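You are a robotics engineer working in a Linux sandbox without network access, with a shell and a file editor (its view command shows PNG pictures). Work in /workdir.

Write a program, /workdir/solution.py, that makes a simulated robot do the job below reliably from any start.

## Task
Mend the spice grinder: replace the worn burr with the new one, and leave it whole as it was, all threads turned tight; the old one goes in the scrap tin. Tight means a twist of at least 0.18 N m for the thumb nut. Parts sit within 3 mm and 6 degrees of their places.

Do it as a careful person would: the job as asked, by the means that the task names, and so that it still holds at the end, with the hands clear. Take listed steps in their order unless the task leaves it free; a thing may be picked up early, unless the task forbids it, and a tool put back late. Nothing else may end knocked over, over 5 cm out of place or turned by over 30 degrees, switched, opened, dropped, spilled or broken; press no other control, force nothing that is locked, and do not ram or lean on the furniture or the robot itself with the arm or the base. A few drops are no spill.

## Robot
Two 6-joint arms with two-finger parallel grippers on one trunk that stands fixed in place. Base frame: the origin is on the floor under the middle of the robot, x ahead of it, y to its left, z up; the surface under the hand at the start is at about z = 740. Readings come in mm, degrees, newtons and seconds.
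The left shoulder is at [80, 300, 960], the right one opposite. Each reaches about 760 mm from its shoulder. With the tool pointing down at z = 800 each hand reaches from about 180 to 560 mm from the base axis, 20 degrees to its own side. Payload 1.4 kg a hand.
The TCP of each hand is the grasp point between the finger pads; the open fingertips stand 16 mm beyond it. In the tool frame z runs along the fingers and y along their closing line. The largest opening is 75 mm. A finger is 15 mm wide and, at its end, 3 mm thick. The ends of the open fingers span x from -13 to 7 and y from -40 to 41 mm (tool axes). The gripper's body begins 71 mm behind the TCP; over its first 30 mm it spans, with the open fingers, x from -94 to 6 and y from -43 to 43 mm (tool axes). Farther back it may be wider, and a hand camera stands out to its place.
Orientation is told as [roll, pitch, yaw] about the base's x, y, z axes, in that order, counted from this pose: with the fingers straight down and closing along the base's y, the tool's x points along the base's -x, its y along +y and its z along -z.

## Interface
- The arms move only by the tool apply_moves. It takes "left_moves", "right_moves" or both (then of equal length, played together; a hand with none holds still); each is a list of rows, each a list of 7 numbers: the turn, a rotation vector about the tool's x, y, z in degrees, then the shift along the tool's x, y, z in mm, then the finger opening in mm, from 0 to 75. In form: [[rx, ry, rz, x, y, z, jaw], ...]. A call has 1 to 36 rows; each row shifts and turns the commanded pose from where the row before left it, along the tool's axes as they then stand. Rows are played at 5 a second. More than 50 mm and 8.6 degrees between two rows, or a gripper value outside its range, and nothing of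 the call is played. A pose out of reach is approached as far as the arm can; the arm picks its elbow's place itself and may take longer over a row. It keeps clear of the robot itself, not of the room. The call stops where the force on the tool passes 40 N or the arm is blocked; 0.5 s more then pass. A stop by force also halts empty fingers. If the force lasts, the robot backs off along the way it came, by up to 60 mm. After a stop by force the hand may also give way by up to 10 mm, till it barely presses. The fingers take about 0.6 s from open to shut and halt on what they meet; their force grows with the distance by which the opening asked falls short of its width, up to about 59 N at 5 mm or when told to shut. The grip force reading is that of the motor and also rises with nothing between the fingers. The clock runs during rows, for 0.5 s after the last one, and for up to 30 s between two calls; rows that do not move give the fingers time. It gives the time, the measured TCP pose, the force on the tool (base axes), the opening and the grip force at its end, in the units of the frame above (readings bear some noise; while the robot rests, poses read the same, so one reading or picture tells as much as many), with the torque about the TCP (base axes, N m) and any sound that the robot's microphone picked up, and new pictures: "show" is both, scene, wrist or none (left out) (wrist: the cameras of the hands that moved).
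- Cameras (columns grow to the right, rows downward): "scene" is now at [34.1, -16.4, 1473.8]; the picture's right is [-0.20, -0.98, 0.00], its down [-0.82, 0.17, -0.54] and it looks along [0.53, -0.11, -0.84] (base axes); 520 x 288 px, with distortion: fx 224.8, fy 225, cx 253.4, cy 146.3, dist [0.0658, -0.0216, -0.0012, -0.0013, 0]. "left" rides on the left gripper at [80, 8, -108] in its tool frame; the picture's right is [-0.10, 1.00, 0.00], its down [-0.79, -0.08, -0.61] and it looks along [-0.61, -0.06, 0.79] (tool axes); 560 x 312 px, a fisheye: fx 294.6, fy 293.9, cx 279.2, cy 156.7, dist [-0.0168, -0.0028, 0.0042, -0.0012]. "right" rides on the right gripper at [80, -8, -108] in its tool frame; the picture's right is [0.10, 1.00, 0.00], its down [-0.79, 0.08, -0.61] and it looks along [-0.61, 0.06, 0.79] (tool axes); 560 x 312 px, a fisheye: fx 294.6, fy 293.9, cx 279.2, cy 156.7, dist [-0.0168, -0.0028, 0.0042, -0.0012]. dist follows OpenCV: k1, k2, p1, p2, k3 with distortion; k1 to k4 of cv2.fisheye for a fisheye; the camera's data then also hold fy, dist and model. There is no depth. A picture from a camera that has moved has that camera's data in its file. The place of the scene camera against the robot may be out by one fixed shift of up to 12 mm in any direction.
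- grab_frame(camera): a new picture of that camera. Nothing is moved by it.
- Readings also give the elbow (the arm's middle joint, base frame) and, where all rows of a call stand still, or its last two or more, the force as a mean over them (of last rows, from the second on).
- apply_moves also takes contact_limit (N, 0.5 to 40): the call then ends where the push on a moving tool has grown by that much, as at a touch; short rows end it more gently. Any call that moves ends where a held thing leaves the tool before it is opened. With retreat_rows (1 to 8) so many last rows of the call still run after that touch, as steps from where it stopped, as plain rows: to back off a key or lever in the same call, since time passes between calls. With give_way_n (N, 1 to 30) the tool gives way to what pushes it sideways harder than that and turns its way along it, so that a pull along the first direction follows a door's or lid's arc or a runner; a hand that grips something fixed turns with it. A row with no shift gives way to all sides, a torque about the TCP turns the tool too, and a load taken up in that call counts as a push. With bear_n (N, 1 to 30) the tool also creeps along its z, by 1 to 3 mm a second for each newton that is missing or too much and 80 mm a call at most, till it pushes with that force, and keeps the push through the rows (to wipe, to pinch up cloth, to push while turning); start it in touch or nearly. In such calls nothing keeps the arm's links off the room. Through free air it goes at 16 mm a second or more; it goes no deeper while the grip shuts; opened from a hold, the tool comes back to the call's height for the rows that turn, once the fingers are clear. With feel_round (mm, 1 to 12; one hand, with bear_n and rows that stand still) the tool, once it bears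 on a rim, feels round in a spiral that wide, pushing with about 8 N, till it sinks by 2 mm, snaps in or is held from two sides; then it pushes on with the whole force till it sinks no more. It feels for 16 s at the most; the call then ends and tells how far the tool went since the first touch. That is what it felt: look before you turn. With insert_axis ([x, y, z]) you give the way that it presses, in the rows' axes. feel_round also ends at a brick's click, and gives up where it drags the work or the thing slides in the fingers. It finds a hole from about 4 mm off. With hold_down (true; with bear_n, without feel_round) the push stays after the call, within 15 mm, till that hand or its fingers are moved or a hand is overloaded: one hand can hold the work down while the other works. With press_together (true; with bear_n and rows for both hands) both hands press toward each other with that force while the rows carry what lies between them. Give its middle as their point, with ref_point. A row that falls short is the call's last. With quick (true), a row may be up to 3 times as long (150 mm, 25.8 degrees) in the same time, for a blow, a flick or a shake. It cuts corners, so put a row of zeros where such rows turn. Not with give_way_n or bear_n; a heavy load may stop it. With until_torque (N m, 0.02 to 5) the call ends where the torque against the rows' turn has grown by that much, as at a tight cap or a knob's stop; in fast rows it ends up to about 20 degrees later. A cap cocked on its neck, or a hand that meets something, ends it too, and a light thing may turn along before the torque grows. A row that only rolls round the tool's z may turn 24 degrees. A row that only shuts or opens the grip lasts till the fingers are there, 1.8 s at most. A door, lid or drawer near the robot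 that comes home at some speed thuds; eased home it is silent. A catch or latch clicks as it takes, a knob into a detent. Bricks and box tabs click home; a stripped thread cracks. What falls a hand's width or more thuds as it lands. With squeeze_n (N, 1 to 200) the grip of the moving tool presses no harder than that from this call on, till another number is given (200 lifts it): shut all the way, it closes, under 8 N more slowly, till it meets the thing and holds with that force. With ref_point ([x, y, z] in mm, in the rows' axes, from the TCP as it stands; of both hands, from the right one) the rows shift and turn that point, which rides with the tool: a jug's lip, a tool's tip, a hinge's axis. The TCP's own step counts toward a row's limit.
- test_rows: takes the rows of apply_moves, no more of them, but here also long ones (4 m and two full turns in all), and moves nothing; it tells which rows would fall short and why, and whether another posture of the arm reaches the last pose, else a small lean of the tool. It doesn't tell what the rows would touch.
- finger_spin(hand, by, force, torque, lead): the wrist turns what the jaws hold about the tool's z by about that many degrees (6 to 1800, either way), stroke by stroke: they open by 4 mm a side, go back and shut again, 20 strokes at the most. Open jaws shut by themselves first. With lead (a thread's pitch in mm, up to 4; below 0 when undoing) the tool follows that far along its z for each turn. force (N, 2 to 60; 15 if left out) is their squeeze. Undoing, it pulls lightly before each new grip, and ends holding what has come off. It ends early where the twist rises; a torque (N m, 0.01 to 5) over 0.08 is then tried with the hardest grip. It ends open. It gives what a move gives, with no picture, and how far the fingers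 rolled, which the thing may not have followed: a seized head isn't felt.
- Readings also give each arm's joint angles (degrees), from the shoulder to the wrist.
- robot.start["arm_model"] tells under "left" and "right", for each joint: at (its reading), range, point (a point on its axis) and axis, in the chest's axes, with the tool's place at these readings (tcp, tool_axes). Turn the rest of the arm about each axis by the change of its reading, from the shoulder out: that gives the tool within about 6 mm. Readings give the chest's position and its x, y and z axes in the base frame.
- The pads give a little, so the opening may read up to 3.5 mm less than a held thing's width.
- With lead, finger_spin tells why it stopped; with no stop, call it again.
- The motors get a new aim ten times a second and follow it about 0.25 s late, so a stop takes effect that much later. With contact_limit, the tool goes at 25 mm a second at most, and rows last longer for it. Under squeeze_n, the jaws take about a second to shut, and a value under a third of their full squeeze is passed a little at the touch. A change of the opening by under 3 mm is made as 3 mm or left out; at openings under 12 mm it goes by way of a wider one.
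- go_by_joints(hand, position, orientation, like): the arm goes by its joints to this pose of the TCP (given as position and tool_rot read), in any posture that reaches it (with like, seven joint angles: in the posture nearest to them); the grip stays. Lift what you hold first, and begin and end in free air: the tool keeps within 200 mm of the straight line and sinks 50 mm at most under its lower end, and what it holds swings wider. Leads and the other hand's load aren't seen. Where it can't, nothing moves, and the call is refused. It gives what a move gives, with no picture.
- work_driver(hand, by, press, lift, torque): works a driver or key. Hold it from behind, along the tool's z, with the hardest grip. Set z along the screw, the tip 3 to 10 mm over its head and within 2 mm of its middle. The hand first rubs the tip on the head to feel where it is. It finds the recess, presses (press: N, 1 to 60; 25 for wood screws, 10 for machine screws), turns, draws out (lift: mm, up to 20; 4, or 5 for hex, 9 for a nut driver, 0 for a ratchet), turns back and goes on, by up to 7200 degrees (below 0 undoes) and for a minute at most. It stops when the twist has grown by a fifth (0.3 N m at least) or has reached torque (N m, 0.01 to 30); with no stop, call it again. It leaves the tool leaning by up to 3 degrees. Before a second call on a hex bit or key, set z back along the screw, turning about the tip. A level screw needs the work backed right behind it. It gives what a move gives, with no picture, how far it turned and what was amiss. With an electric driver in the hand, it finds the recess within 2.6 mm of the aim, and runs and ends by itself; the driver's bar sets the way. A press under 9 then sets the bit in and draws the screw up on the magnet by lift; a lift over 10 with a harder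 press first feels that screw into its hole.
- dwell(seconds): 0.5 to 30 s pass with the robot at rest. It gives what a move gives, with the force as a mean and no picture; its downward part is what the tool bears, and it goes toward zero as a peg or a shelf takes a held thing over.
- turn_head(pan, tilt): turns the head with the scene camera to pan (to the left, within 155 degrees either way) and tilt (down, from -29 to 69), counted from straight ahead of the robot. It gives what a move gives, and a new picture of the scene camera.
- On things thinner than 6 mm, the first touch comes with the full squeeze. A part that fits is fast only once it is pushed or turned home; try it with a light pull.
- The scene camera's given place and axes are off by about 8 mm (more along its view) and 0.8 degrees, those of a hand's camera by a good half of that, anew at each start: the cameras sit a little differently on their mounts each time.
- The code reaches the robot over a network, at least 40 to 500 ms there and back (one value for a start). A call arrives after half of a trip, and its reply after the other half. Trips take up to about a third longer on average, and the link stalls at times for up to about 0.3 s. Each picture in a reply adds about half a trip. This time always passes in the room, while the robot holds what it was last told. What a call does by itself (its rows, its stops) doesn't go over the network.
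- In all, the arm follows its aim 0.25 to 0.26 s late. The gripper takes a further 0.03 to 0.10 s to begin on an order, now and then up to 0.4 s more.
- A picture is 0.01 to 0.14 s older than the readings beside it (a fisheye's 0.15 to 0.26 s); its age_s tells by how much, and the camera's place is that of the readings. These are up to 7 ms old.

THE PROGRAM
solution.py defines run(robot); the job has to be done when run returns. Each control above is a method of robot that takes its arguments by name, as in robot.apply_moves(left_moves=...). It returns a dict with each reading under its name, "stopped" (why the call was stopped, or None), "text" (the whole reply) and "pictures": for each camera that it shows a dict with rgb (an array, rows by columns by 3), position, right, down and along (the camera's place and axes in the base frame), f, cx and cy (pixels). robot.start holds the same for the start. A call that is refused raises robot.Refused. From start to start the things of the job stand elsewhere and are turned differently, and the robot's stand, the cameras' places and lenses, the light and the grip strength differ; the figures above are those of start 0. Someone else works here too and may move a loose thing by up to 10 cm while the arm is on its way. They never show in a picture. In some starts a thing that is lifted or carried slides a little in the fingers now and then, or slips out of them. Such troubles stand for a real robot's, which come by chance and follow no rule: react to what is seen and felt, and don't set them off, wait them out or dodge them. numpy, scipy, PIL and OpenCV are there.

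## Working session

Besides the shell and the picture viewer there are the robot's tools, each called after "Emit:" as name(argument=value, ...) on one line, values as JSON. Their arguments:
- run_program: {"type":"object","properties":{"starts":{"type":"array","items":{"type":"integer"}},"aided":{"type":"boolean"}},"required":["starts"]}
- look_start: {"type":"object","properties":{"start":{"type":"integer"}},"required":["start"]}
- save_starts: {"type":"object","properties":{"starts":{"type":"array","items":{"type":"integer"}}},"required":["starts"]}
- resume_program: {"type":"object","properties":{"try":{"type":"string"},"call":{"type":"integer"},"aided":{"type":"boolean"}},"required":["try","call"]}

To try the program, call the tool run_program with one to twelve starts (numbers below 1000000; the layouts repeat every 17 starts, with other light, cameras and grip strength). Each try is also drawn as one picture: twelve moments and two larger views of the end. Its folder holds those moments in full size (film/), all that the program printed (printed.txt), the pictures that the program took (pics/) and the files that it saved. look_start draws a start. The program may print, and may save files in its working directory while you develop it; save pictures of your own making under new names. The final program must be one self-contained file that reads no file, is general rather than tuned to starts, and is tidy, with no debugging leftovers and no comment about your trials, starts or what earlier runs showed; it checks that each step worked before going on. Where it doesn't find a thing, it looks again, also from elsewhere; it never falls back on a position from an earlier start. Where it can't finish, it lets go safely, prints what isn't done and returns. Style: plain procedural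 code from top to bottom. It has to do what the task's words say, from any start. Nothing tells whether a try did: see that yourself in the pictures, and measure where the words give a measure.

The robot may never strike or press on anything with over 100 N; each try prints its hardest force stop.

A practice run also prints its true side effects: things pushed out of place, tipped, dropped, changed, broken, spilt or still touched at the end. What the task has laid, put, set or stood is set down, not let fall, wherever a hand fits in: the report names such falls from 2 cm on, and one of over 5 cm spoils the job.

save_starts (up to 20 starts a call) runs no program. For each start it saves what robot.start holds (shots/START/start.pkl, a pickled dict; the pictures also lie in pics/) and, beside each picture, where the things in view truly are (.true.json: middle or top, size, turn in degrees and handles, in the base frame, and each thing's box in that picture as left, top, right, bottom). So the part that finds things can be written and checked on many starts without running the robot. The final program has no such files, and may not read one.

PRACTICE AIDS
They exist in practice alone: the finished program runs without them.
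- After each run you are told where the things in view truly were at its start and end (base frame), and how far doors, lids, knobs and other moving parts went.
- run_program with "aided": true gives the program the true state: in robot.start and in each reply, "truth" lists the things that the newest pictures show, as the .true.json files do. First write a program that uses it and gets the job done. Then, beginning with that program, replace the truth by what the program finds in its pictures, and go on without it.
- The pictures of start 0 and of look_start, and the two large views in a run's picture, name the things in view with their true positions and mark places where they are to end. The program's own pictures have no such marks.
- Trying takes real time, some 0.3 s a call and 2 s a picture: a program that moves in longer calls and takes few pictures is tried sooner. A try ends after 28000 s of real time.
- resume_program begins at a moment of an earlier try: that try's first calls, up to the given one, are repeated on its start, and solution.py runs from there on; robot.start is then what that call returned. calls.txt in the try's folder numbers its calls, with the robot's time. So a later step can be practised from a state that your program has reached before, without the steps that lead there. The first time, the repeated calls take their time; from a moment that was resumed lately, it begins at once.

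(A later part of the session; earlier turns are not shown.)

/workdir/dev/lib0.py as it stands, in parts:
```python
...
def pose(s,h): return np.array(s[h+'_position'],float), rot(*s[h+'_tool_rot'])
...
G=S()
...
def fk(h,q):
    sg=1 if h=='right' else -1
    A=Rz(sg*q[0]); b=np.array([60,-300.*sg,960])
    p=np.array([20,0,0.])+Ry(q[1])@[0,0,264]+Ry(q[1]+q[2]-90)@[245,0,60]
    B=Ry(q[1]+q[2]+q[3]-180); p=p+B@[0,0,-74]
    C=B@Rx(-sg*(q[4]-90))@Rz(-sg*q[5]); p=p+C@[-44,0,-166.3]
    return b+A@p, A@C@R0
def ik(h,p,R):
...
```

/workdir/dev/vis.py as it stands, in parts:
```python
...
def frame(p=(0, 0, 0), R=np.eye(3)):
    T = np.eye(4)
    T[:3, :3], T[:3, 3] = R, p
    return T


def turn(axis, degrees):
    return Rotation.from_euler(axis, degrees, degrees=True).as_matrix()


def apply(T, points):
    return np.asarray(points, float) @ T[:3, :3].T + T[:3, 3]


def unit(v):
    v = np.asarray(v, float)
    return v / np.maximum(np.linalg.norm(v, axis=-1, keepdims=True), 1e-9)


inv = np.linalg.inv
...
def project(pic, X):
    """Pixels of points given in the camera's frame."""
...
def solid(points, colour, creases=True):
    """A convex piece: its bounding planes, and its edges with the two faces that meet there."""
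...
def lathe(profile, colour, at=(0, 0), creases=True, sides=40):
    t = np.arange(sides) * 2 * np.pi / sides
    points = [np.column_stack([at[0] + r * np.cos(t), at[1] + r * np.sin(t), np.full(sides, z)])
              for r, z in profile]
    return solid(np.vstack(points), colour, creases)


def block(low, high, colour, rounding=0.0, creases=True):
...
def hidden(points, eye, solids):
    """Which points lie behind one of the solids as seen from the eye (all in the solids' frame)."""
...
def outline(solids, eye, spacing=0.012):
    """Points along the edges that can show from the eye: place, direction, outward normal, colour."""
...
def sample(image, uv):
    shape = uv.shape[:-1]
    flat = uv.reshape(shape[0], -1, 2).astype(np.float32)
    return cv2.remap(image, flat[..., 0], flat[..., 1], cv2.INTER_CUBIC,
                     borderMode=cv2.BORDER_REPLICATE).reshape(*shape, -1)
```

```bash
cd /workdir; cat >> dev/vis.py <<'EOF'


GREEN, BRASS, STEEL, WHITE, DARK, OTHER = range(1, 7)
TONES = np.array([[0.33, 0.33, 0.33], [1.0, -1.0, 0.0], [0.5, 0.5, -1.0]], np.float32)


def tones(pic, blur):
    """The picture as brightness and two colour differences, smoothed."""
    if ("tones", blur) not in pic:
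        planes = cv2.GaussianBlur(pic["rgb"].astype(np.float32), (0, 0), blur)
        pic["tones", blur] = planes @ TONES.T
    return pic["tones", blur]


def moved(T, step, pivot):
    """T after a shift (mm) and a turn (degrees) about the pivot, both in the outer frame's axes."""
    R = Rotation.from_rotvec(step[3:], degrees=True).as_matrix()
    return frame(pivot + step[:3] - R @ pivot, R) @ T


def visible(solids, T, view, spacing=0.012):
    """The outline of the solids at T that the view can see."""
    pic, C, others = view
    eye = apply(inv(T), C[:3, 3])
    marks = outline(solids, eye, spacing)
    X = apply(inv(C) @ T, marks[:, :3])
    uv = project(pic, X)
    height, width = pic["rgb"].shape[:2]
    marks = marks[(X[:, 2] > 5) & (uv > 3).all(1) & (uv < [width - 4, height - 4]).all(1)]
    marks = marks[~hidden(marks[:, :3], eye, solids)]
    for other, place in others:
        marks = marks[~hidden(apply(inv(place) @ T, marks[:, :3]), apply(inv(place), C[:3, 3]), other)]
    return marks


def in_picture(marks, T, view):
    """Pixels of outline points, with their tangents and outward normals there."""
    pic, C = view[:2]
    M = inv(C) @ T
    uv = project(pic, apply(M, marks[:, :3]))
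    along = unit(project(pic, apply(M, marks[:, :3] + 0.2 * marks[:, 3:6])) - uv)
    normal = along[:, ::-1] * [1, -1]
    outward = project(pic, apply(M, marks[:, :3] + 0.2 * marks[:, 6:9])) - uv
    return uv, along, normal * np.where((normal * outward).sum(1) < 0, -1, 1)[:, None]


def edge_strength(inner, outer, colour):
    """How much a step from the inner to the outer colour looks like the rim of a piece of that colour."""
    level = 0.5 * (inner[..., 0] + outer[..., 0]) + 30
    step = np.linalg.norm(outer - inner, axis=-1) / level
    return step ** 2 / (step ** 2 + 0.12 ** 2)


def edges_near(pic, uv, along, normal, colour, reach):
    """Along each normal: the offsets of the edges within reach, and how well each fits."""
    s = np.arange(-reach - 2, reach + 2.01, 0.5)
    line = uv[:, None] + s[None, :, None] * normal[:, None]
    image = tones(pic, 0.6)
    profile = sum(sample(image, line + k * along[:, None]) for k in (-1.5, 0, 1.5)) / 3
    slope = np.linalg.norm(profile[:, 5:-1] - profile[:, 1:-5], axis=2)
    before, here, after = slope[:, :-2], slope[:, 1:-1], slope[:, 2:]
    peak = (here > before) & (here >= after)
    shift = 0.25 * (before - after) / np.minimum(before - 2 * here + after, -1e-6)
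    strength = edge_strength(profile[:, 1:-7], profile[:, 7:-1], colour[:, None]) * peak
    return s[4:-4] + np.clip(shift, -0.3, 0.3), strength


def refine(solids, T0, spread, views, pivot=None, start=None, widths=(3, 2, 1.3, 0.8, 0.6)):
    """Fits the pose of the solids to the edges in the views, starting from a belief about it.

    spread is the covariance of that belief (mm and degrees about the pivot).
    Returns the pose, the share of the outline that lies on edges, and the covariance of the pose."""
    pivot = T0[:3, 3] if pivot is None else pivot
    x = np.zeros(6) if start is None else np.array(start, float)
    belief = inv(spread)
    info, share = belief, 0.0
    for width in widths:
        T = moved(T0, x, pivot)
        seen = []
        for view in views:
            marks = visible(solids, T, view)
            if len(marks):
                uv, along, normal = in_picture(marks, T, view)
                seen.append((view, marks, uv, normal, *edges_near(view[0], uv, along, normal, marks[:, 9], 2.5 * width + 1)))
        if not seen:
            return T, 0.0, spread
        for _ in range(4):
            poses = [moved(T0, x + d, pivot) for d in np.vstack([np.zeros(6), 0.01 * np.eye(6)])]
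            info, pull, hits, count = belief.copy(), -belief @ x, 0.0, 0
            for view, marks, uv, normal, offset, strength in seen:
                d = [((project(view[0], apply(inv(view[1]) @ P, marks[:, :3])) - uv) * normal).sum(1) for P in poses]
                J = (np.array(d[1:]) - d[0]).T / 0.01
                miss = offset - d[0][:, None]
                like = strength * np.exp(-0.5 * (miss / width) ** 2)
                total = like.sum(1)
                weight = total / (total + 0.15) * np.where(marks[:, 9] > 0, 1, 0.3) / (2 * width) ** 2
                info += J.T @ (J * weight[:, None])
                pull += J.T @ (weight * (like * miss).sum(1) / (total + 1e-9))
                hits, count = hits + like.max(1)[marks[:, 9] > 0].sum(), count + (marks[:, 9] > 0).sum()
            x += np.linalg.solve(info, pull)
            share = hits / max(count, 1)
    return moved(T0, x, pivot), share, inv(info)


def search(solids, T0, spread, views, pivot=None, tries=4000, keep=4):
    """Like refine, for a vague belief: tries many poses and refines the best few."""
    pivot = T0[:3, 3] if pivot is None else pivot
    root = np.linalg.cholesky(spread)
    random = np.random.default_rng(0)
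    seen = [(view, visible(solids, T0, view, 0.03)) for view in views]
    seen = [(view, marks[marks[:, 9] > 0]) for view, marks in seen if (marks[:, 9] > 0).any()]
    if not seen:
        return T0, 0.0, spread

    def scores(z, blur):
        x = z @ root.T
        R = Rotation.from_rotvec(x[:, 3:], degrees=True).as_matrix()
        total, count = 0, 0
        for view, marks in seen:
            pic, C = view[:2]
            points = (apply(T0, marks[:, :3]) - pivot) @ R.transpose(0, 2, 1) + (pivot + x[:, :3])[:, None]
            uv = project(pic, apply(inv(C), points))
            gap = 1.2 * blur * in_picture(marks, T0, view)[2]
            image = tones(pic, blur)
            total = total + edge_strength(sample(image, uv - gap), sample(image, uv + gap), marks[:, 9]).sum(1)
            count += len(marks)
        return total / count - 0.002 * (z * z).sum(1)

    z = 1.2 * random.standard_normal((tries, 6))
    for blur, jitter in ((3.0, 0.3), (2.0, 0.15), (1.4, 0.07)):
        z = z[np.argsort(-scores(z, blur))[:tries // 100]]
        z = np.vstack([z, np.repeat(z, 40, axis=0) + jitter * random.standard_normal((40 * len(z), 6))])
    z = z[np.argsort(-scores(z, 1.0))]
    picked = [z[0]]
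    for candidate in z[1:400]:
        if len(picked) < keep and min(np.linalg.norm(candidate - p) for p in picked) > 0.8:
            picked.append(candidate)
    fits = [refine(solids, T0, spread, views, pivot, root @ p) for p in picked]
    return max(fits, key=lambda fit: fit[1])


def doubt(shift, tilt):
    return np.diag(np.concatenate([np.broadcast_to(shift, 3), np.broadcast_to(tilt, 3)]).astype(float) ** 2)
EOF
cat > dev/mdl.py <<'EOF'
from vis import *
FP=dict(x=7.1,t=2.8,fx=-5.2,fz=15.3,y1=7.5,z1=-11.4,y2=24.1,f1=-27,f2=-59,sz=-63.0)
def finger(sg,slider,P=FP):
    x=P['x'];mid=[(x,0,P['z1']),(x,P['y1'],P['z1']),(P['f1'],0,P['z1']),(P['f1'],2,P['z1'])]
    tip=[(x,0,16),(x,P['t'],16),(P['fx'],0,P['fz']),(P['fx'],2,P['fz'])]
    root=[(x,0,-51.4),(x,P['y2'],-51.4),(P['f2'],0,-51.4),(P['f2'],2,-51.4)]
    m=np.array([1,sg,1])
    out=[solid(np.array(tip+mid)*m,DARK,False),solid(np.array(mid+root)*m,DARK,False),solid(np.array([(a,b,c) for a in(7.2,-60) for b in(0,25) for c in(-51,-72)])*m,None)]
    if slider: out.append(solid(np.array([(a,b,c) for a in(7,-20) for b in(-36,25) for c in(P['sz'],-75)])*m,DARK,False))
    return out
def shifted(s,d):
    s=dict(s);d=np.array(d,float)
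    for k in('a','b','middle'): s[k]=s[k]+d
    p=s['planes'].copy();p[:,3]-=p[:,:3]@d;s['planes']=p;return s
_F={}
def hand(h,w,P=FP):
    key=(h,tuple(P.values()))
    if key not in _F: _F[key]=[finger(sg,(sg<0)==(h=='right'),P) for sg in(1,-1)]+[block((-94,-45,-130),(6,45,-71.5),None)]
    a,b,c=_F[key]
    return [shifted(s,(0,w/2,0)) for s in a]+[shifted(s,(0,-w/2,0)) for s in b]+[c]
al=unit([-0.609,0.06,0.791]);ri=unit([0.098,0.995,0]);ri=unit(ri-al*(ri@al));CR=frame([79.7,-7.8,-108.4],np.column_stack([ri,np.cross(al,ri),al]))
CL=np.diag([1.,-1,1,1])@CR@np.diag([-1.,1,1,1]);NOM={'right':CR,'left':CL}
def handeye(h,pic,w):
    T,sh,cov=search(hand(h,w),np.eye(4),doubt([6,4,7],.4),[(pic,NOM[h],[])],pivot=NOM[h][:3,3])
    return inv(T)@NOM[h],sh
GP=dict(foot=62,f0=2,f1=12,fr=3,box=50,top=56,t0=64,t1=72,tr=3,scr=44,col=27,c1=78,cyl=27,h1=106,rim=44,h2=134,h3=135,tube=10,u1=152,hub=10.5,u2=166,aw=6,a0=152,a1=157,ax=75,kx=68.5,kr=11.5,k1=188,k0=6,neck=8,n1=171,nr=13,n2=183)
def base_m(P):
    return [block((-P['foot'],-P['foot'],P['f0']),(P['foot'],P['foot'],P['f1']),GREEN,P['fr']),
      block((-P['box'],-P['box'],P['f1']-1),(P['box'],P['box'],P['t0']+1),OTHER,creases=False),
      block((-P['top'],-P['top'],P['t0']),(P['top'],P['top'],P['t1']),GREEN,P['tr']),
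      lathe([(P['col'],P['t1']),(P['col'],P['c1'])],GREEN,creases=False),block((-8,-75,15),(8,-50,45),None)]+[lathe([(3.8,P['t1']),(3.5,P['t1']+1)],BRASS,(a*P['scr'],b*P['scr']),False,16) for a in(-1,1) for b in(-1,1)]
def hopper_m(P):
    return [lathe([(P['cyl'],P['c1']),(P['cyl'],P['h1'])],BRASS,creases=False),lathe([(P['cyl'],P['h1']),(P['rim'],P['h2'])],BRASS),lathe([(P['tube'],120),(P['tube'],P['u1'])],BRASS)]
def crank_m(P):
    k=P['kr']
    return [block((-P['hub'],-P['hub'],P['u1']),(P['hub'],P['hub'],P['u2']),GREEN),block((5,-P['aw'],P['a0']),(P['ax'],P['aw'],P['a1']),GREEN,1.5),
      lathe([(P['k0'],P['a1']),(k-.7,P['k1']-14),(k,P['k1']-9),(k-.3,P['k1']-4),(k-2,P['k1']-1.2),(k-5,P['k1'])],None,(P['kx'],0),False,24)]
def nut_m(P):
    return [lathe([(P['neck'],P['u2']),(P['neck'],P['n1']+1)],BRASS,creases=False),lathe([(P['nr'],P['n1']),(P['nr'],P['n2'])],BRASS)]
def whole(P=GP): return base_m(P)+hopper_m(P)+crank_m(P)+nut_m(P)
def overlay(pic,items,sc=2,crop=None,gamma=.7,label=None):
    flip=pic['model']=='fisheye';H,W=pic['rgb'].shape[:2]
    im=(255*(pic['rgb'][:,:,::-1]/255.)**gamma).astype(np.uint8)
    if flip: im=im[::-1,::-1]
    im=cv2.resize(im,None,fx=sc,fy=sc,interpolation=cv2.INTER_CUBIC)
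    for solids,T,view,col in items:
        m=visible(solids,T,view)
        if not len(m): continue
        u=in_picture(m,T,view)[0]
        if flip: u=[W-1,H-1]-u
        for p in (u+.5)*sc-.5: cv2.circle(im,(int(p[0]*16),int(p[1]*16)),10,col,-1,cv2.LINE_AA,4)
    if crop: im=im[int(crop[1]*sc):int(crop[3]*sc),int(crop[0]*sc):int(crop[2]*sc)].copy()
    if label: cv2.putText(im,label,(3,14),0,.5,(0,255,255),1)
    return im
def tile(ims,cols,out):
    H=max(i.shape[0] for i in ims);W=max(i.shape[1] for i in ims)
    ims=[cv2.copyMakeBorder(i,0,H-i.shape[0],0,W-i.shape[1],cv2.BORDER_CONSTANT) for i in ims]
    while len(ims)%cols: ims.append(ims[0]*0)
    cv2.imwrite(out,np.vstack([np.hstack(ims[i:i+cols]) for i in range(0,len(ims),cols)]))
def diff(A,B):
    "shift and turn (outer axes) from B to A"
    return np.r_[A[:3,3]-B[:3,3],Rotation.from_matrix(A[:3,:3]@B[:3,:3].T).as_rotvec(degrees=True)]
EOF
cat > dev/g1.py <<'EOF'
import sys;sys.path.insert(0,'dev')
from mdl import *
import lib0,pickle,glob,time
np.set_printoptions(precision=1,suppress=True,linewidth=200)
s=pickle.load(open('runs/005_start0/shot001.pkl','rb'));t=time.time()
HE,sh=handeye('right',s['pic'],75);print(diff(HE,CR),sh,time.time()-t)
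W=whole();G=frame([424,-258,740],turn('z',-116));ims=[];out=[]
for f in sorted(glob.glob('runs/004_start0/shot*.pkl'))[:19]:
    s=pickle.load(open(f,'rb'));tool=frame(*lib0.pose(s['state'],'right'));pic=s['pic'];t=time.time()
    view=(pic,tool@HE,[(hand('right',75),tool)])
    T,sh,cov=search(W,G,doubt(6,2.5),[view],pivot=tool[:3,3])
    true=G@inv(T)@tool;print(f[-7:-4],s['tag'],diff(true,tool),round(sh,2),round(time.time()-t,1));out.append((f,true))
    ims.append(overlay(pic,[(W,T,view,(0,0,255))],1.5,(150,30,430,312),label=f[-7:-4]))
tile([ims[i] for i in(0,1,3,5,9,10,11,12,14,15,16,18)],4,'/tmp/m3.png');pickle.dump((HE,out),open('dev/g1.pkl','wb'))
EOF
time python3 dev/g1.py
```

```text
[-0.3 -3.  -3.4  0.4  0.2  1.2] 0.569566698058355 0.2645223140716553
001 20 7 60 980 [ 2.4  2.3  9.7  1.8 -6.2 -0.8] 0.59 0.4
002 20 7 10 960 [ 2.5  1.2  7.5  2.  -6.5 -0.2] 0.69 0.3
003 0 7 -20 960 [ 0.9  2.3 -2.1  1.3 -7.2  0.2] 0.57 0.3
004 10 60 0 960 [ 1.7  4.   2.2  1.8 -5.7 -0.3] 0.57 0.3
005 10 60 -30 960 [-0.3  1.4  7.6  3.7 -4.8 -0.4] 0.67 0.2
006 10 -45 0 960 [ 2.2 -0.4  3.6  2.1 -7.1  0.4] 0.6 0.3
007 10 -45 -30 960 [ 1.7 -0.8  3.7  1.2 -6.9  0.2] 0.62 0.2
008 30 7 0 950 [ 0.7  1.  13.   1.4 -6.3 -0.4] 0.65 0.2
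009 45 7 20 950 [-4.5  1.  20.7  1.3 -6.3 -1.2] 0.69 0.2
010 45 7 30 920 [-2.7  0.3 19.9  1.8 -6.6  0. ] 0.64 0.3
011 45 7 80 880 [-5.3  2.5 20.5  1.5 -6.9 -0.3] 0.58 0.4
012 45 7 100 830 [-5.9  0.5 18.7  1.7 -6.9  0.9] 0.61 0.3
013 30 7 110 830 [-2.6  0.3 14.9  2.  -6.9  0.5] 0.6 0.3
014 30 30 110 830 [-1.9 -6.2 13.5  0.2 -7.   0.7] 0.63 0.3
015 45 55 100 860 [ -4.8 -12.2  10.4  -1.4  -6.5   0.6] 0.57 0.3
016 45 55 100 950 [ -4.9 -12.   11.7  -1.3  -6.2   0.4] 0.55 0.2
017 45 -26 100 950 [-4.8  8.3 12.5  4.4 -6.1  0.6] 0.58 0.3
018 45 -26 100 860 [-8.8  9.6 13.1  4.2 -6.1  1.4] 0.57 0.4
019 45 -26 100 820 [-8.7  9.3 13.5  4.3 -5.7  1.8] 0.55 0.3
real	0m6.802s
user	0m6.686s
sys	0m0.469s
```

View /tmp/m3.png

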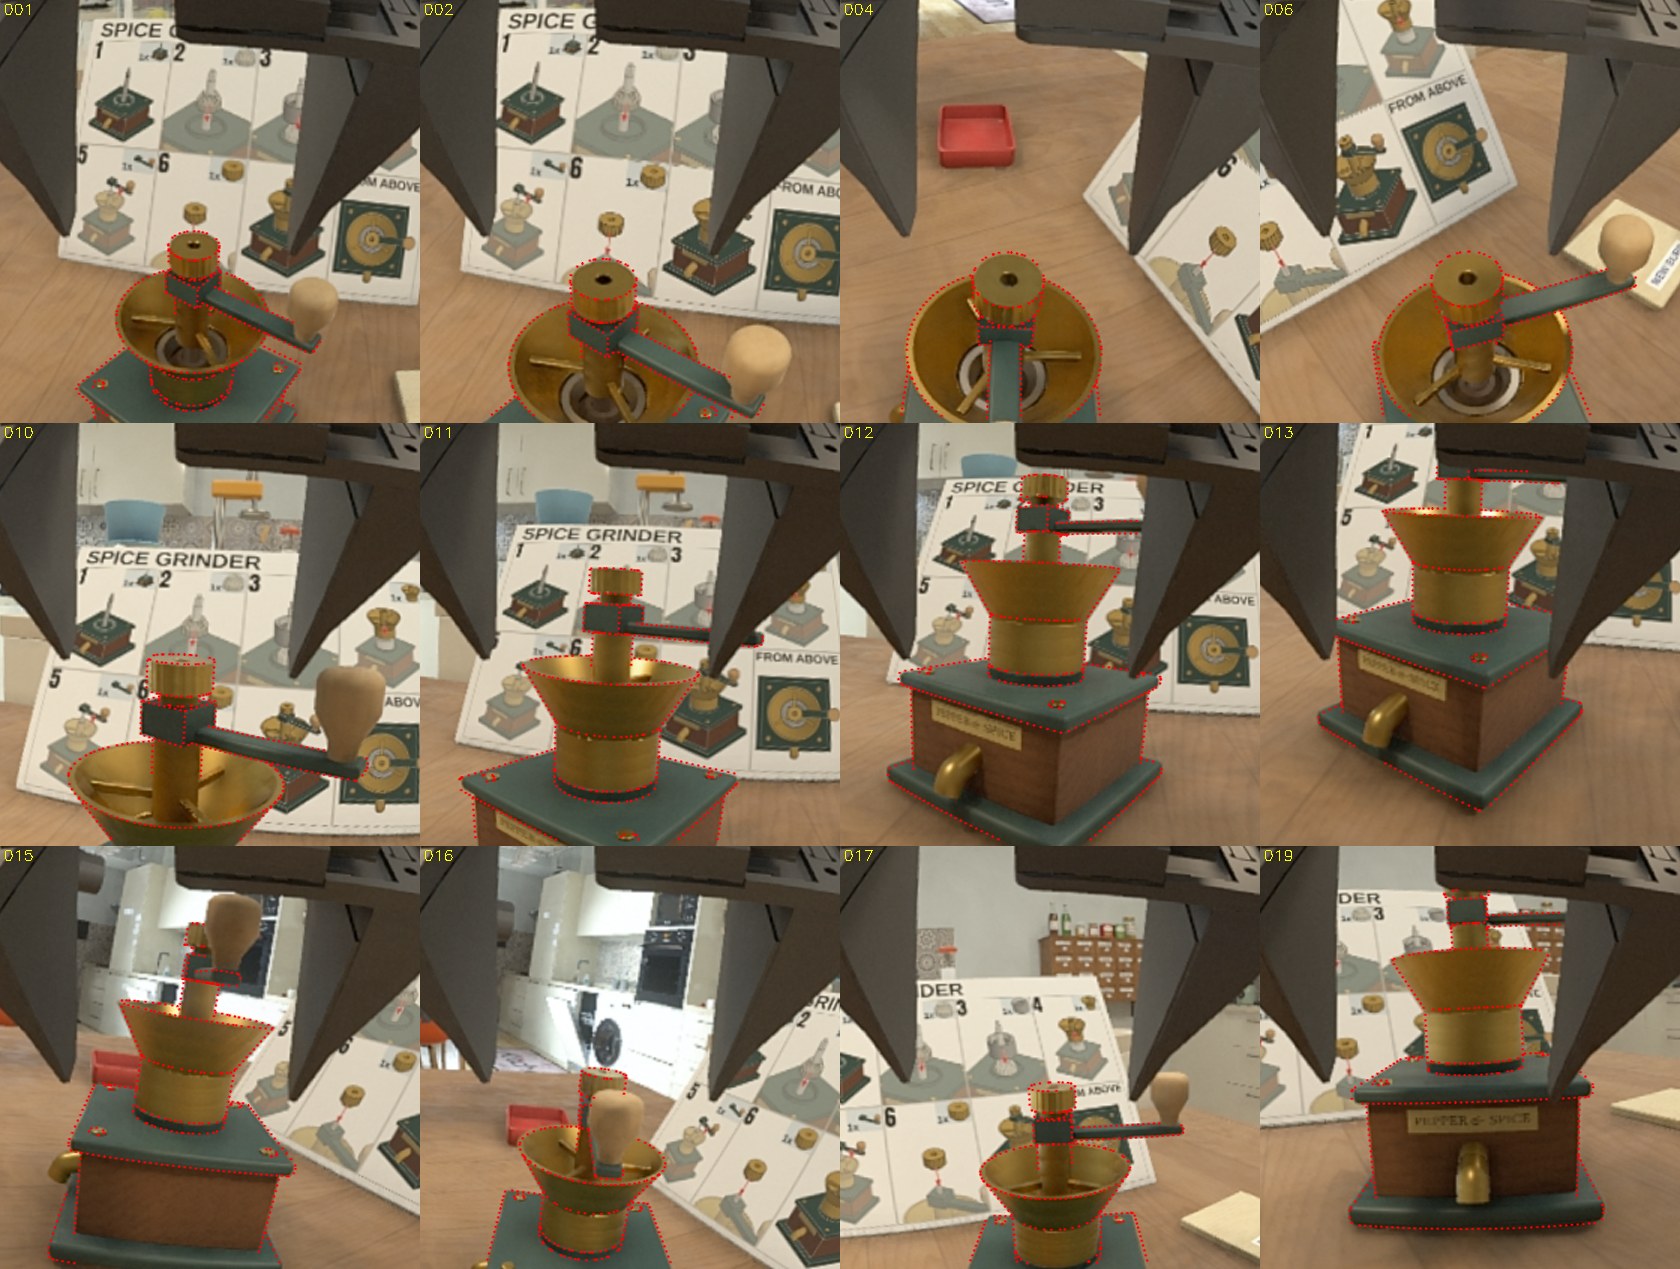

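```bash
cd /workdir; python3 - <<'EOF'
s=open('dev/vis.py').read()
s=s.replace('''    for other, place in others:
        marks = marks[~hidden(apply(inv(place) @ T, marks[:, :3]), apply(inv(place), C[:3, 3]), other)]
    return marks
''','''    for other, place in others:
        marks = marks[~hidden(apply(inv(place) @ T, marks[:, :3]), apply(inv(place), C[:3, 3]), other)]
    way = unit(marks[:, :3] - eye)
    aside = unit(np.cross(way, marks[:, 3:6]))
    aside *= np.sign((aside * marks[:, 6:9]).sum(1))[:, None]
    beyond = marks[:, :3] + 0.8 * aside + 200 * way
    for colour in np.unique(marks[marks[:, 9] > 0, 9]):
        alike = np.flatnonzero(marks[:, 9] == colour)
        marks[alike[hidden(beyond[alike], eye, [s for s in solids if s["colour"] == colour])], 9] = 0
    return marks
''')
s=s.replace("    beyond = marks[:, :3] + 0.8 * aside + 200 * way\n","    beyond = eye + 3 * (marks[:, :3] + 0.8 * aside - eye)\n")
open('dev/vis.py','w').write(s)
EOF
cat > dev/ba.py <<'EOF'
from mdl import *
from scipy.spatial import cKDTree
def ba(make,P,sig,obs,iters=(2,1.5,1,.8,.6,.6),verbose=True):
    """make(P,extra)->solids; obs: list of dict(T,spread,T0,pivot,views=[(view,extra)]); sig: name->prior sigma"""
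    P=dict(P);P0=dict(P);names=list(sig)
    for o in obs: o.setdefault('T0',o['T'].copy());o.setdefault('x',np.zeros(6))
    for width in iters:
        N=len(names)+6*len(obs);H=np.zeros((N,N));b=np.zeros(N);cache={}
        def mk(k,extra):
            if (k,extra) not in cache:
                Q=dict(P)
                if k: Q[k]+=.2
                cache[k,extra]=make(Q,extra)
            return cache[k,extra]
        rs=[]
        for oi,o in enumerate(obs):
            idx=np.r_[:len(names),len(names)+6*oi+np.arange(6)];T=moved(o['T0'],o['x'],o['pivot'])
            for view,extra in o['views']:
                S=mk(None,extra);m=visible(S,T,view)
                if not len(m): continue
                uv,al,n=in_picture(m,T,view)
                off,st=edges_near(view[0],uv,al,n,m[:,9],2.5*width+1)
                like=st*np.exp(-.5*(off/width)**2);tot=like.sum(1);w=tot/(tot+.15)*np.where(m[:,9]>0,1,.3)/.6**2;r=(like*off).sum(1)/(tot+1e-9)
                eye=apply(inv(T),view[1][:3,3]);J=[]
                def dist(S2,pieces):
                    out=np.zeros(len(m))
                    for pi in pieces:
                        sel=m[:,10]==pi
                        if not sel.any(): continue
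                        m2=outline([S2[pi]],eye,.002);u2,a2,n2=in_picture(m2,T,view)
                        j=cKDTree(np.c_[u2,n2*8]).query(np.c_[uv[sel],n[sel]*8])[1];out[sel]=((u2[j]-uv[sel])*n2[j]).sum(1)
                    return out
                for k in names:
                    S2=mk(k,extra);ch=[i for i in range(len(S)) if S[i]['colour'] and (S[i]['a'].shape!=S2[i]['a'].shape or np.abs(S[i]['a']-S2[i]['a']).max()>1e-6)]
                    J.append(np.clip((dist(S2,ch)-dist(S,ch))/.2,-8,8))
                for d in np.eye(6)*.01: J.append(((project(view[0],apply(inv(view[1])@moved(o['T0'],o['x']+d,o['pivot']),m[:,:3]))-uv)*n).sum(1)/.01)
                J=np.array(J).T;H[np.ix_(idx,idx)]+=J.T@(J*w[:,None]);b[idx]+=J.T@(w*r);rs.append(np.abs(r[tot>.3]))
            B=inv(o['spread']);j=idx[-6:];H[np.ix_(j,j)]+=B;b[j]-=B@o['x']
        for i,k in enumerate(names): H[i,i]+=1/sig[k]**2;b[i]-=(P[k]-P0[k])/sig[k]**2
        d=np.linalg.solve(H,b)
        for i,k in enumerate(names): P[k]+=d[i]
        for oi,o in enumerate(obs): o['x']=o['x']+d[len(names)+6*oi:][:6];o['T']=moved(o['T0'],o['x'],o['pivot'])
    sd=np.sqrt(np.diag(inv(H)))
    if verbose: print('median',np.median(np.concatenate(rs)).round(2),' '.join(f'{k}={P[k]:.2f}({sd[i]:.2f})' for i,k in enumerate(names)))
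    return P
EOF
cat > dev/g2.py <<'EOF'
import sys;sys.path.insert(0,'dev')
from ba import *
import lib0,pickle,glob
np.set_printoptions(precision=2,suppress=True,linewidth=200)
names,X,xs=pickle.load(open('dev/fing_b.pkl','rb'));obs=[];i=0
for r in sorted(glob.glob('runs/005_*')):
    S=[pickle.load(open(f,'rb')) for f in sorted(glob.glob(r+'/shot*.pkl'))]
    for h in ('right','left'):
        C=frame(NOM[h][:3,3]+xs[i,:3],Rotation.from_rotvec(xs[i,3:],degrees=True).as_matrix()@NOM[h][:3,:3]);i+=1
        T=NOM[h]@inv(C)
        obs.append(dict(h=h,T=T,T0=np.eye(4),x=np.r_[apply(T,NOM[h][:3,3])-NOM[h][:3,3],diff(T,np.eye(4))[3:]],spread=doubt(6,.3),pivot=NOM[h][:3,3],views=[((s['pic'],NOM[h],[]),(h,round(s['state'][h+'_grip_width']))) for s in S if s['cam']==h]))
FP1=ba(lambda P,e:hand(e[0],e[1],P),FP,dict(t=1,fx=3,fz=1,y1=2,z1=3,y2=2,f1=8,f2=10,sz=2),obs,(3,2,1.5,1,.8,.6))
for o in obs:
    h=o['h'];print(h,diff(inv(o['T'])@NOM[h],NOM[h]))
HE=inv(obs[0]['T'])@CR
HE0,out=pickle.load(open('dev/g1.pkl','rb'));G=frame([424,-258,740],turn('z',-116));obs=[]
for f,true in out:
    s=pickle.load(open(f,'rb'));C=true@HE0;tool=C@inv(HE)
    obs.append(dict(T=G.copy(),spread=doubt(10,3),pivot=tool[:3,3],views=[((s['pic'],C,[(hand('right',75,FP1),tool)]),0)]))
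sig={k:3 for k in GP if k not in('kx','kr','k1','k0','h3')};sig.update(foot=.3,t1=.05,n2=.3,u1=.3,u2=.3,c1=.3,nr=.3)
P=ba(lambda P,e:whole(P),GP,sig,obs)
pickle.dump((FP1,P,HE,[(f,G@inv(o['T'])@o['views'][0][0][1]@inv(HE)) for (f,_),o in zip(out,obs)]),open('dev/g2.pkl','wb'))
EOF
time python3 dev/g2.py
```

```text
median 0.24 t=1.88(0.04) fx=-6.84(0.17) fz=15.11(0.15) y1=5.87(0.03) z1=-8.67(0.08) y2=24.10(2.00) f1=-23.25(0.09) f2=-49.30(0.16) sz=-62.67(0.03)
right [ 1.58 -5.86 -1.23 -0.25 -1.5   0.25]
left [-0.85  0.07  4.54  0.14 -0.78  0.11]
right [ 6.43  3.69  3.69  0.07 -0.87 -0.28]
left [ 0.53  0.69  2.91 -0.02 -1.39 -0.08]
right [ 9.61 -4.97 -4.83 -0.51 -0.8  -0.37]
left [ 4.24 -1.53 -0.16 -0.11 -0.8  -0.28]
right [-6.11  0.24 13.8   0.17 -0.81  0.19]
left [-1.27 -2.77  5.57  0.19 -0.61 -0.25]
median 0.15 foot=61.96(0.16) f0=2.43(0.22) f1=14.39(0.25) fr=3.85(0.49) box=49.60(0.07) top=55.31(0.13) t0=63.41(0.11) t1=72.01(0.05) tr=4.08(0.26) scr=42.51(0.09) col=26.87(0.13) c1=77.52(0.08) cyl=26.85(0.05) h1=103.85(0.09) rim=45.06(0.07) h2=133.87(0.08) tube=9.61(0.06) u1=152.10(0.09) hub=10.78(0.03) u2=166.11(0.11) aw=5.90(0.05) a0=152.26(0.10) a1=157.80(0.11) ax=75.76(0.16) neck=7.65(0.11) n1=171.02(0.12) nr=12.82(0.04) n2=182.99(0.13)
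real	0m14.377s
user	0m14.357s
sys	0m0.142s
```

```bash
cd /workdir; cat > dev/g3.py <<'EOF'
import sys;sys.path.insert(0,'dev')
from ba import *
import pickle
FP1,P,HE,out=pickle.load(open('dev/g2.pkl','rb'))
s=pickle.load(open('runs/005_start0/shot001.pkl','rb'))
tile([overlay(s['pic'],[(hand('right',75,FP1),np.eye(4),(s['pic'],HE,[]),(0,0,255))],2.4,(80,0,480,220))],1,'/tmp/m3.png')
m=visible(hand('right',75,FP1),np.eye(4),(s['pic'],HE,[]));print([(int(i),int((m[:,10]==i).sum()),int(((m[:,10]==i)&(m[:,9]>0)).sum())) for i in np.unique(m[:,10])])
EOF
python3 dev/g3.py
```

```text
[(0, 33, 33), (1, 69, 54), (3, 33, 33), (4, 63, 48), (6, 68, 60)]
```

View /tmp/m3.png

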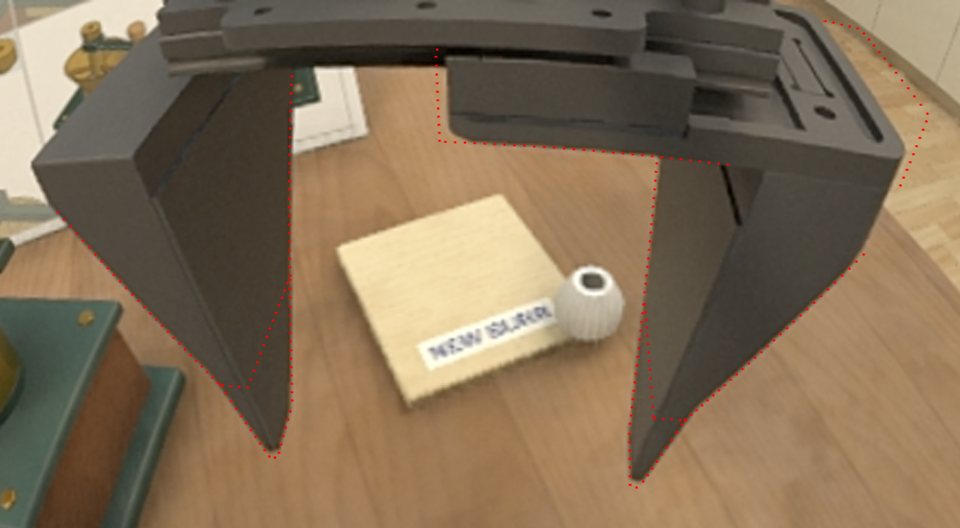

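```bash
cd /workdir; sed -i "s/or np.abs(S\[i\]\['a'\]-S2\[i\]\['a'\]).max()>1e-6)/or np.abs(S[i]['a']-S2[i]['a']).max()+np.abs(S[i]['b']-S2[i]['b']).max()>1e-6)/" dev/ba.py
sed -i "s/for b in(-36,25) for c in(P\['sz'\],-75)/for b in(-P['s0'],P['s1']) for c in(P['sz'],-75)/; s/sz=-63.0)/sz=-63.0,s0=35,s1=21)/" dev/mdl.py
sed -i "s/sz=2),obs,(3,2,1.5,1,.8,.6)/sz=2,s0=2,s1=2),obs,(1,1,1,.8,.6,.6)/" dev/g2.py; python3 dev/g2.py; python3 dev/g3.py
cat > dev/g4.py <<'EOF'
import sys;sys.path.insert(0,'dev')
from ba import *
import pickle,lib0
from scipy.optimize import least_squares
np.set_printoptions(precision=2,suppress=True,linewidth=200)
FP1,P,HE,out=pickle.load(open('dev/g2.pkl','rb'))
for f,true in out:
    s=pickle.load(open(f,'rb'));p,R=lib0.pose(s['state'],'right');q=lib0.ik('right',p,R)
    print(f[-7:-4],q.round(0),lib0.ik('right',true[:3,3],true[:3,:3])-q)
EOF
python3 dev/g4.py
```

```text
median 0.2 t=2.76(0.03) fx=-5.50(0.16) fz=16.32(0.15) y1=7.01(0.03) z1=-9.69(0.07) y2=23.91(0.04) f1=-24.07(0.10) f2=-51.04(0.18) sz=-62.61(0.06) s0=34.71(0.02) s1=20.63(0.04)
right [-0.53 -5.87 -2.53 -0.23 -0.01  0.24]
left [-2.63  0.41  3.38  0.2   0.58  0.24]
right [ 4.76  3.47  2.27  0.02  0.46 -0.35]
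left [-1.28  1.17  1.72  0.07 -0.03  0.1 ]
right [ 7.59 -4.71 -6.31 -0.44  0.62 -0.29]
left [ 2.33 -1.57 -1.49 -0.13  0.61 -0.29]
right [-7.1   0.18 12.9   0.17  0.2   0.16]
left [-2.81 -2.51  4.45  0.24  0.64 -0.16]
median 0.15 foot=61.96(0.16) f0=2.38(0.22) f1=14.43(0.25) fr=3.96(0.49) box=49.59(0.07) top=55.30(0.13) t0=63.38(0.12) t1=72.01(0.05) tr=4.14(0.27) scr=42.52(0.09) col=26.89(0.13) c1=77.50(0.08) cyl=26.85(0.05) h1=103.83(0.09) rim=45.04(0.07) h2=133.84(0.08) tube=9.62(0.06) u1=152.08(0.09) hub=10.78(0.03) u2=166.10(0.11) aw=5.88(0.05) a0=152.21(0.10) a1=157.79(0.11) ax=75.75(0.15) neck=7.62(0.12) n1=171.06(0.12) nr=12.82(0.04) n2=182.99(0.12)
[(0, 34, 34), (1, 66, 50), (3, 35, 35), (4, 62, 47), (6, 56, 48)]
001 [  6.  -2. 107.  56.  89.  -1.] [-0.2  -6.51  4.81 -5.17 -0.54  0.98]
002 [  6.   9. 100.  53.  89.  -1.] [-0.21 -6.38  6.07 -6.48 -0.58  0.92]
003 [ 6. 36. 59. 82. 89. -1.] [ -0.12  -8.31  11.99 -10.75  -0.35   1.27]
004 [  8.  22.  82.  70.  83. -50.] [ 0.01 -6.4   7.48 -7.81 -0.36  1.49]
005 [ 12.  24.  78.  71.  83. -48.] [-1.43 -6.24  6.21 -6.08 -2.6   1.54]
006 [ 5. 22. 82. 69. 97. 49.] [ 0.02 -6.33  7.35 -7.58 -0.44  0.94]
007 [ 2. 25. 77. 71. 97. 47.] [-0.14 -6.81  8.41 -8.37 -0.37  0.81]
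008 [  6.   5. 109.  37.  90.  -0.] [-0.09 -6.45  5.53 -5.78 -0.22  1.1 ]
009 [  6. -11. 130.  17.  90.   0.] [ 0.05 -7.41  4.53 -3.95  0.06  1.34]
010 [  6. -11. 138.  10.  90.   0.] [-0.39 -7.74  4.69 -3.76 -0.74  0.82]
011 [  6. -19. 153.   2.  90.  -0.] [-0.11 -9.59  4.35 -1.61 -0.58  0.76]
012 [  6. -15. 162.  -9.  90.  -0.] [ -0.16 -10.69   5.27  -1.67  -0.6    0.83]
013 [  6.  -9. 153.   6.  90.  -0.] [-0.22 -8.66  5.24 -3.61 -0.55  0.87]
014 [ -8.  -3. 147.  12.  72. -34.] [-2.29 -7.25  4.93 -3.94 -1.88 -1.23]
015 [-23.   7. 131.  30.  47. -72.] [-3.38 -4.89  4.1  -2.94 -1.93 -3.41]
016 [-23.   0. 117.  52.  47. -73.] [-3.38 -4.62  3.01 -1.86 -1.81 -3.58]
017 [ 32. -15. 132.  36. 126.  48.] [ 3.51 -6.18  3.12 -1.49  1.74  4.57]
018 [ 32.  -6. 145.  13. 126.  48.] [ 3.37 -6.63  4.28 -2.45  1.58  4.17]
019 [ 32.   2. 150.   0. 126.  48.] [ 3.48 -5.92  4.59 -3.23  1.84  4.41]
```

View /tmp/m3.png

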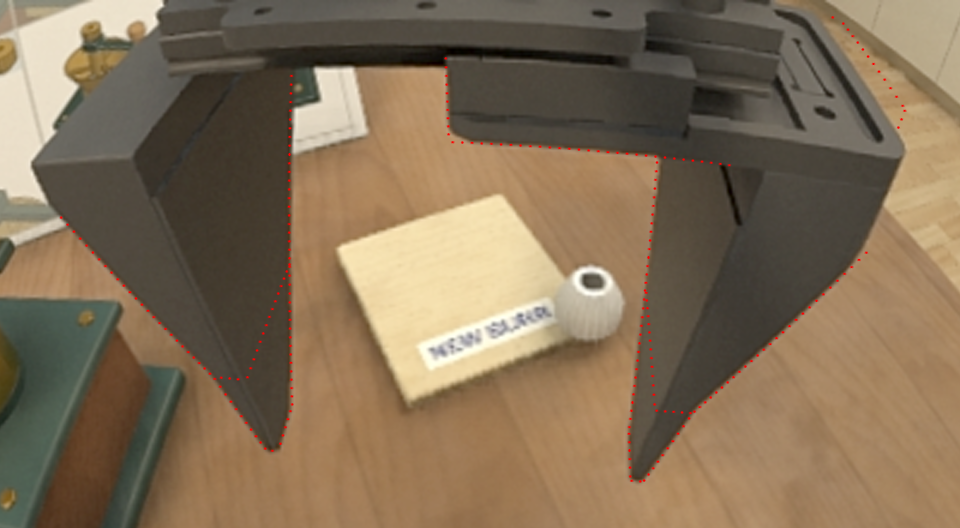

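```bash
cd /workdir; cat > dev/g5.py <<'EOF'
import sys;sys.path.insert(0,'dev')
from ba import *
import pickle,lib0
from scipy.optimize import least_squares
np.set_printoptions(precision=2,suppress=True,linewidth=200)
FP1,P,HE,out=pickle.load(open('dev/g2.pkl','rb'))
D=[]
for f,true in out:
    s=pickle.load(open(f,'rb'));p,R=lib0.pose(s['state'],'right');D.append((lib0.ik('right',p,R),true))
def model(x,q):
    a=np.radians([q[1],q[1]+q[2]-103.8,q[1]+q[2]+q[3]-180])
    g=np.array([0,x[9]*np.sin(a[0]),x[10]*np.cos(a[1]),x[11]*np.sin(a[2]),x[12]*np.cos(np.radians(q[4])),0])
    p,R=lib0.fk('right',q+x[:6]+g);T=frame(p+x[6:9],R)
    return moved(T,np.r_[0,0,0,x[13:16]],np.array([424,-258,740.]))@moved(np.eye(4),x[16:22],np.zeros(3))
for sig in([5]*6+[30]*3+[1e-3]*4+[1e-3,1e-3,.4]+[1e-3]*6,[5]*6+[30]*3+[3]*4+[1e-3,1e-3,.4]+[1e-3]*6,[5]*6+[30]*3+[3]*4+[1e-3,1e-3,.4]+[1]*3+[.4]*3):
    f=lambda x:np.r_[np.concatenate([diff(T,model(x,q))/[1,1,1,.3,.3,.3] for q,T in D]),x/sig]
    r=least_squares(f,np.zeros(22),loss='soft_l1');print(r.x);R=np.array([diff(T,model(r.x,q)) for q,T in D]);print(R.std(0))
print(R)
EOF
python3 dev/g5.py
```

```text
[ -0.19  -0.41   0.11  -6.5   -0.56   0.89 -27.66  -2.95   2.54  -0.    -0.    -0.    -0.    -0.    -0.    -0.     0.    -0.    -0.     0.    -0.     0.  ]
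[0.58 1.22 1.38 0.48 0.3  0.38]
[ -0.16  -0.3    0.13  -6.34  -0.55   0.91 -28.46  -3.12   1.51   0.09  -0.45  -0.32  -0.26  -0.    -0.    -0.     0.    -0.    -0.     0.    -0.     0.  ]
[0.48 1.28 1.31 0.45 0.34 0.38]
[ -0.2   -0.5    0.27  -6.18  -0.58   0.85 -25.54  -2.38   1.94   0.42  -0.28  -0.33   0.03  -0.    -0.    -0.     0.77  -0.26  -1.12   0.    -0.33   0.04]
[0.48 0.96 1.24 0.41 0.27 0.39]
[[ 0.48  0.01  0.19 -0.    0.07 -0.1 ]
 [ 0.62  0.01 -0.29  0.01  0.07 -0.03]
 [-0.15  0.07 -0.66 -0.13 -0.3  -0.33]
 [ 0.13  0.72 -0.07 -0.35  0.03 -0.44]
 [-0.63 -3.89  5.11  1.71  1.04 -1.42]
 [ 0.58  0.65  0.09  0.11  0.16  0.17]
 [ 0.09  0.85 -0.34  0.03 -0.05  0.12]
 [ 0.49 -0.22  0.36 -0.17  0.12 -0.26]
 [ 0.03 -0.12  0.29 -0.05  0.04 -0.53]
 [ 0.1  -0.83  0.16  0.05  0.06 -0.02]
 [-0.36  0.31  0.08 -0.1   0.03  0.18]
 [-0.59  0.07 -0.49 -0.   -0.26  0.1 ]
 [ 0.55 -0.25 -0.17 -0.02 -0.17 -0.02]
 [ 0.72 -0.16  0.36 -0.14 -0.14  0.28]
 [-0.38  0.34  0.22  0.01 -0.13  0.16]
 [-0.23 -0.26  1.11  0.04  0.13  0.23]
 [-0.93  0.01 -0.75 -0.06  0.04 -0.01]
 [-0.64 -0.11 -0.65 -0.01 -0.07  0.21]
 [-0.02  0.14 -0.49 -0.11 -0.15  0.03]]
```

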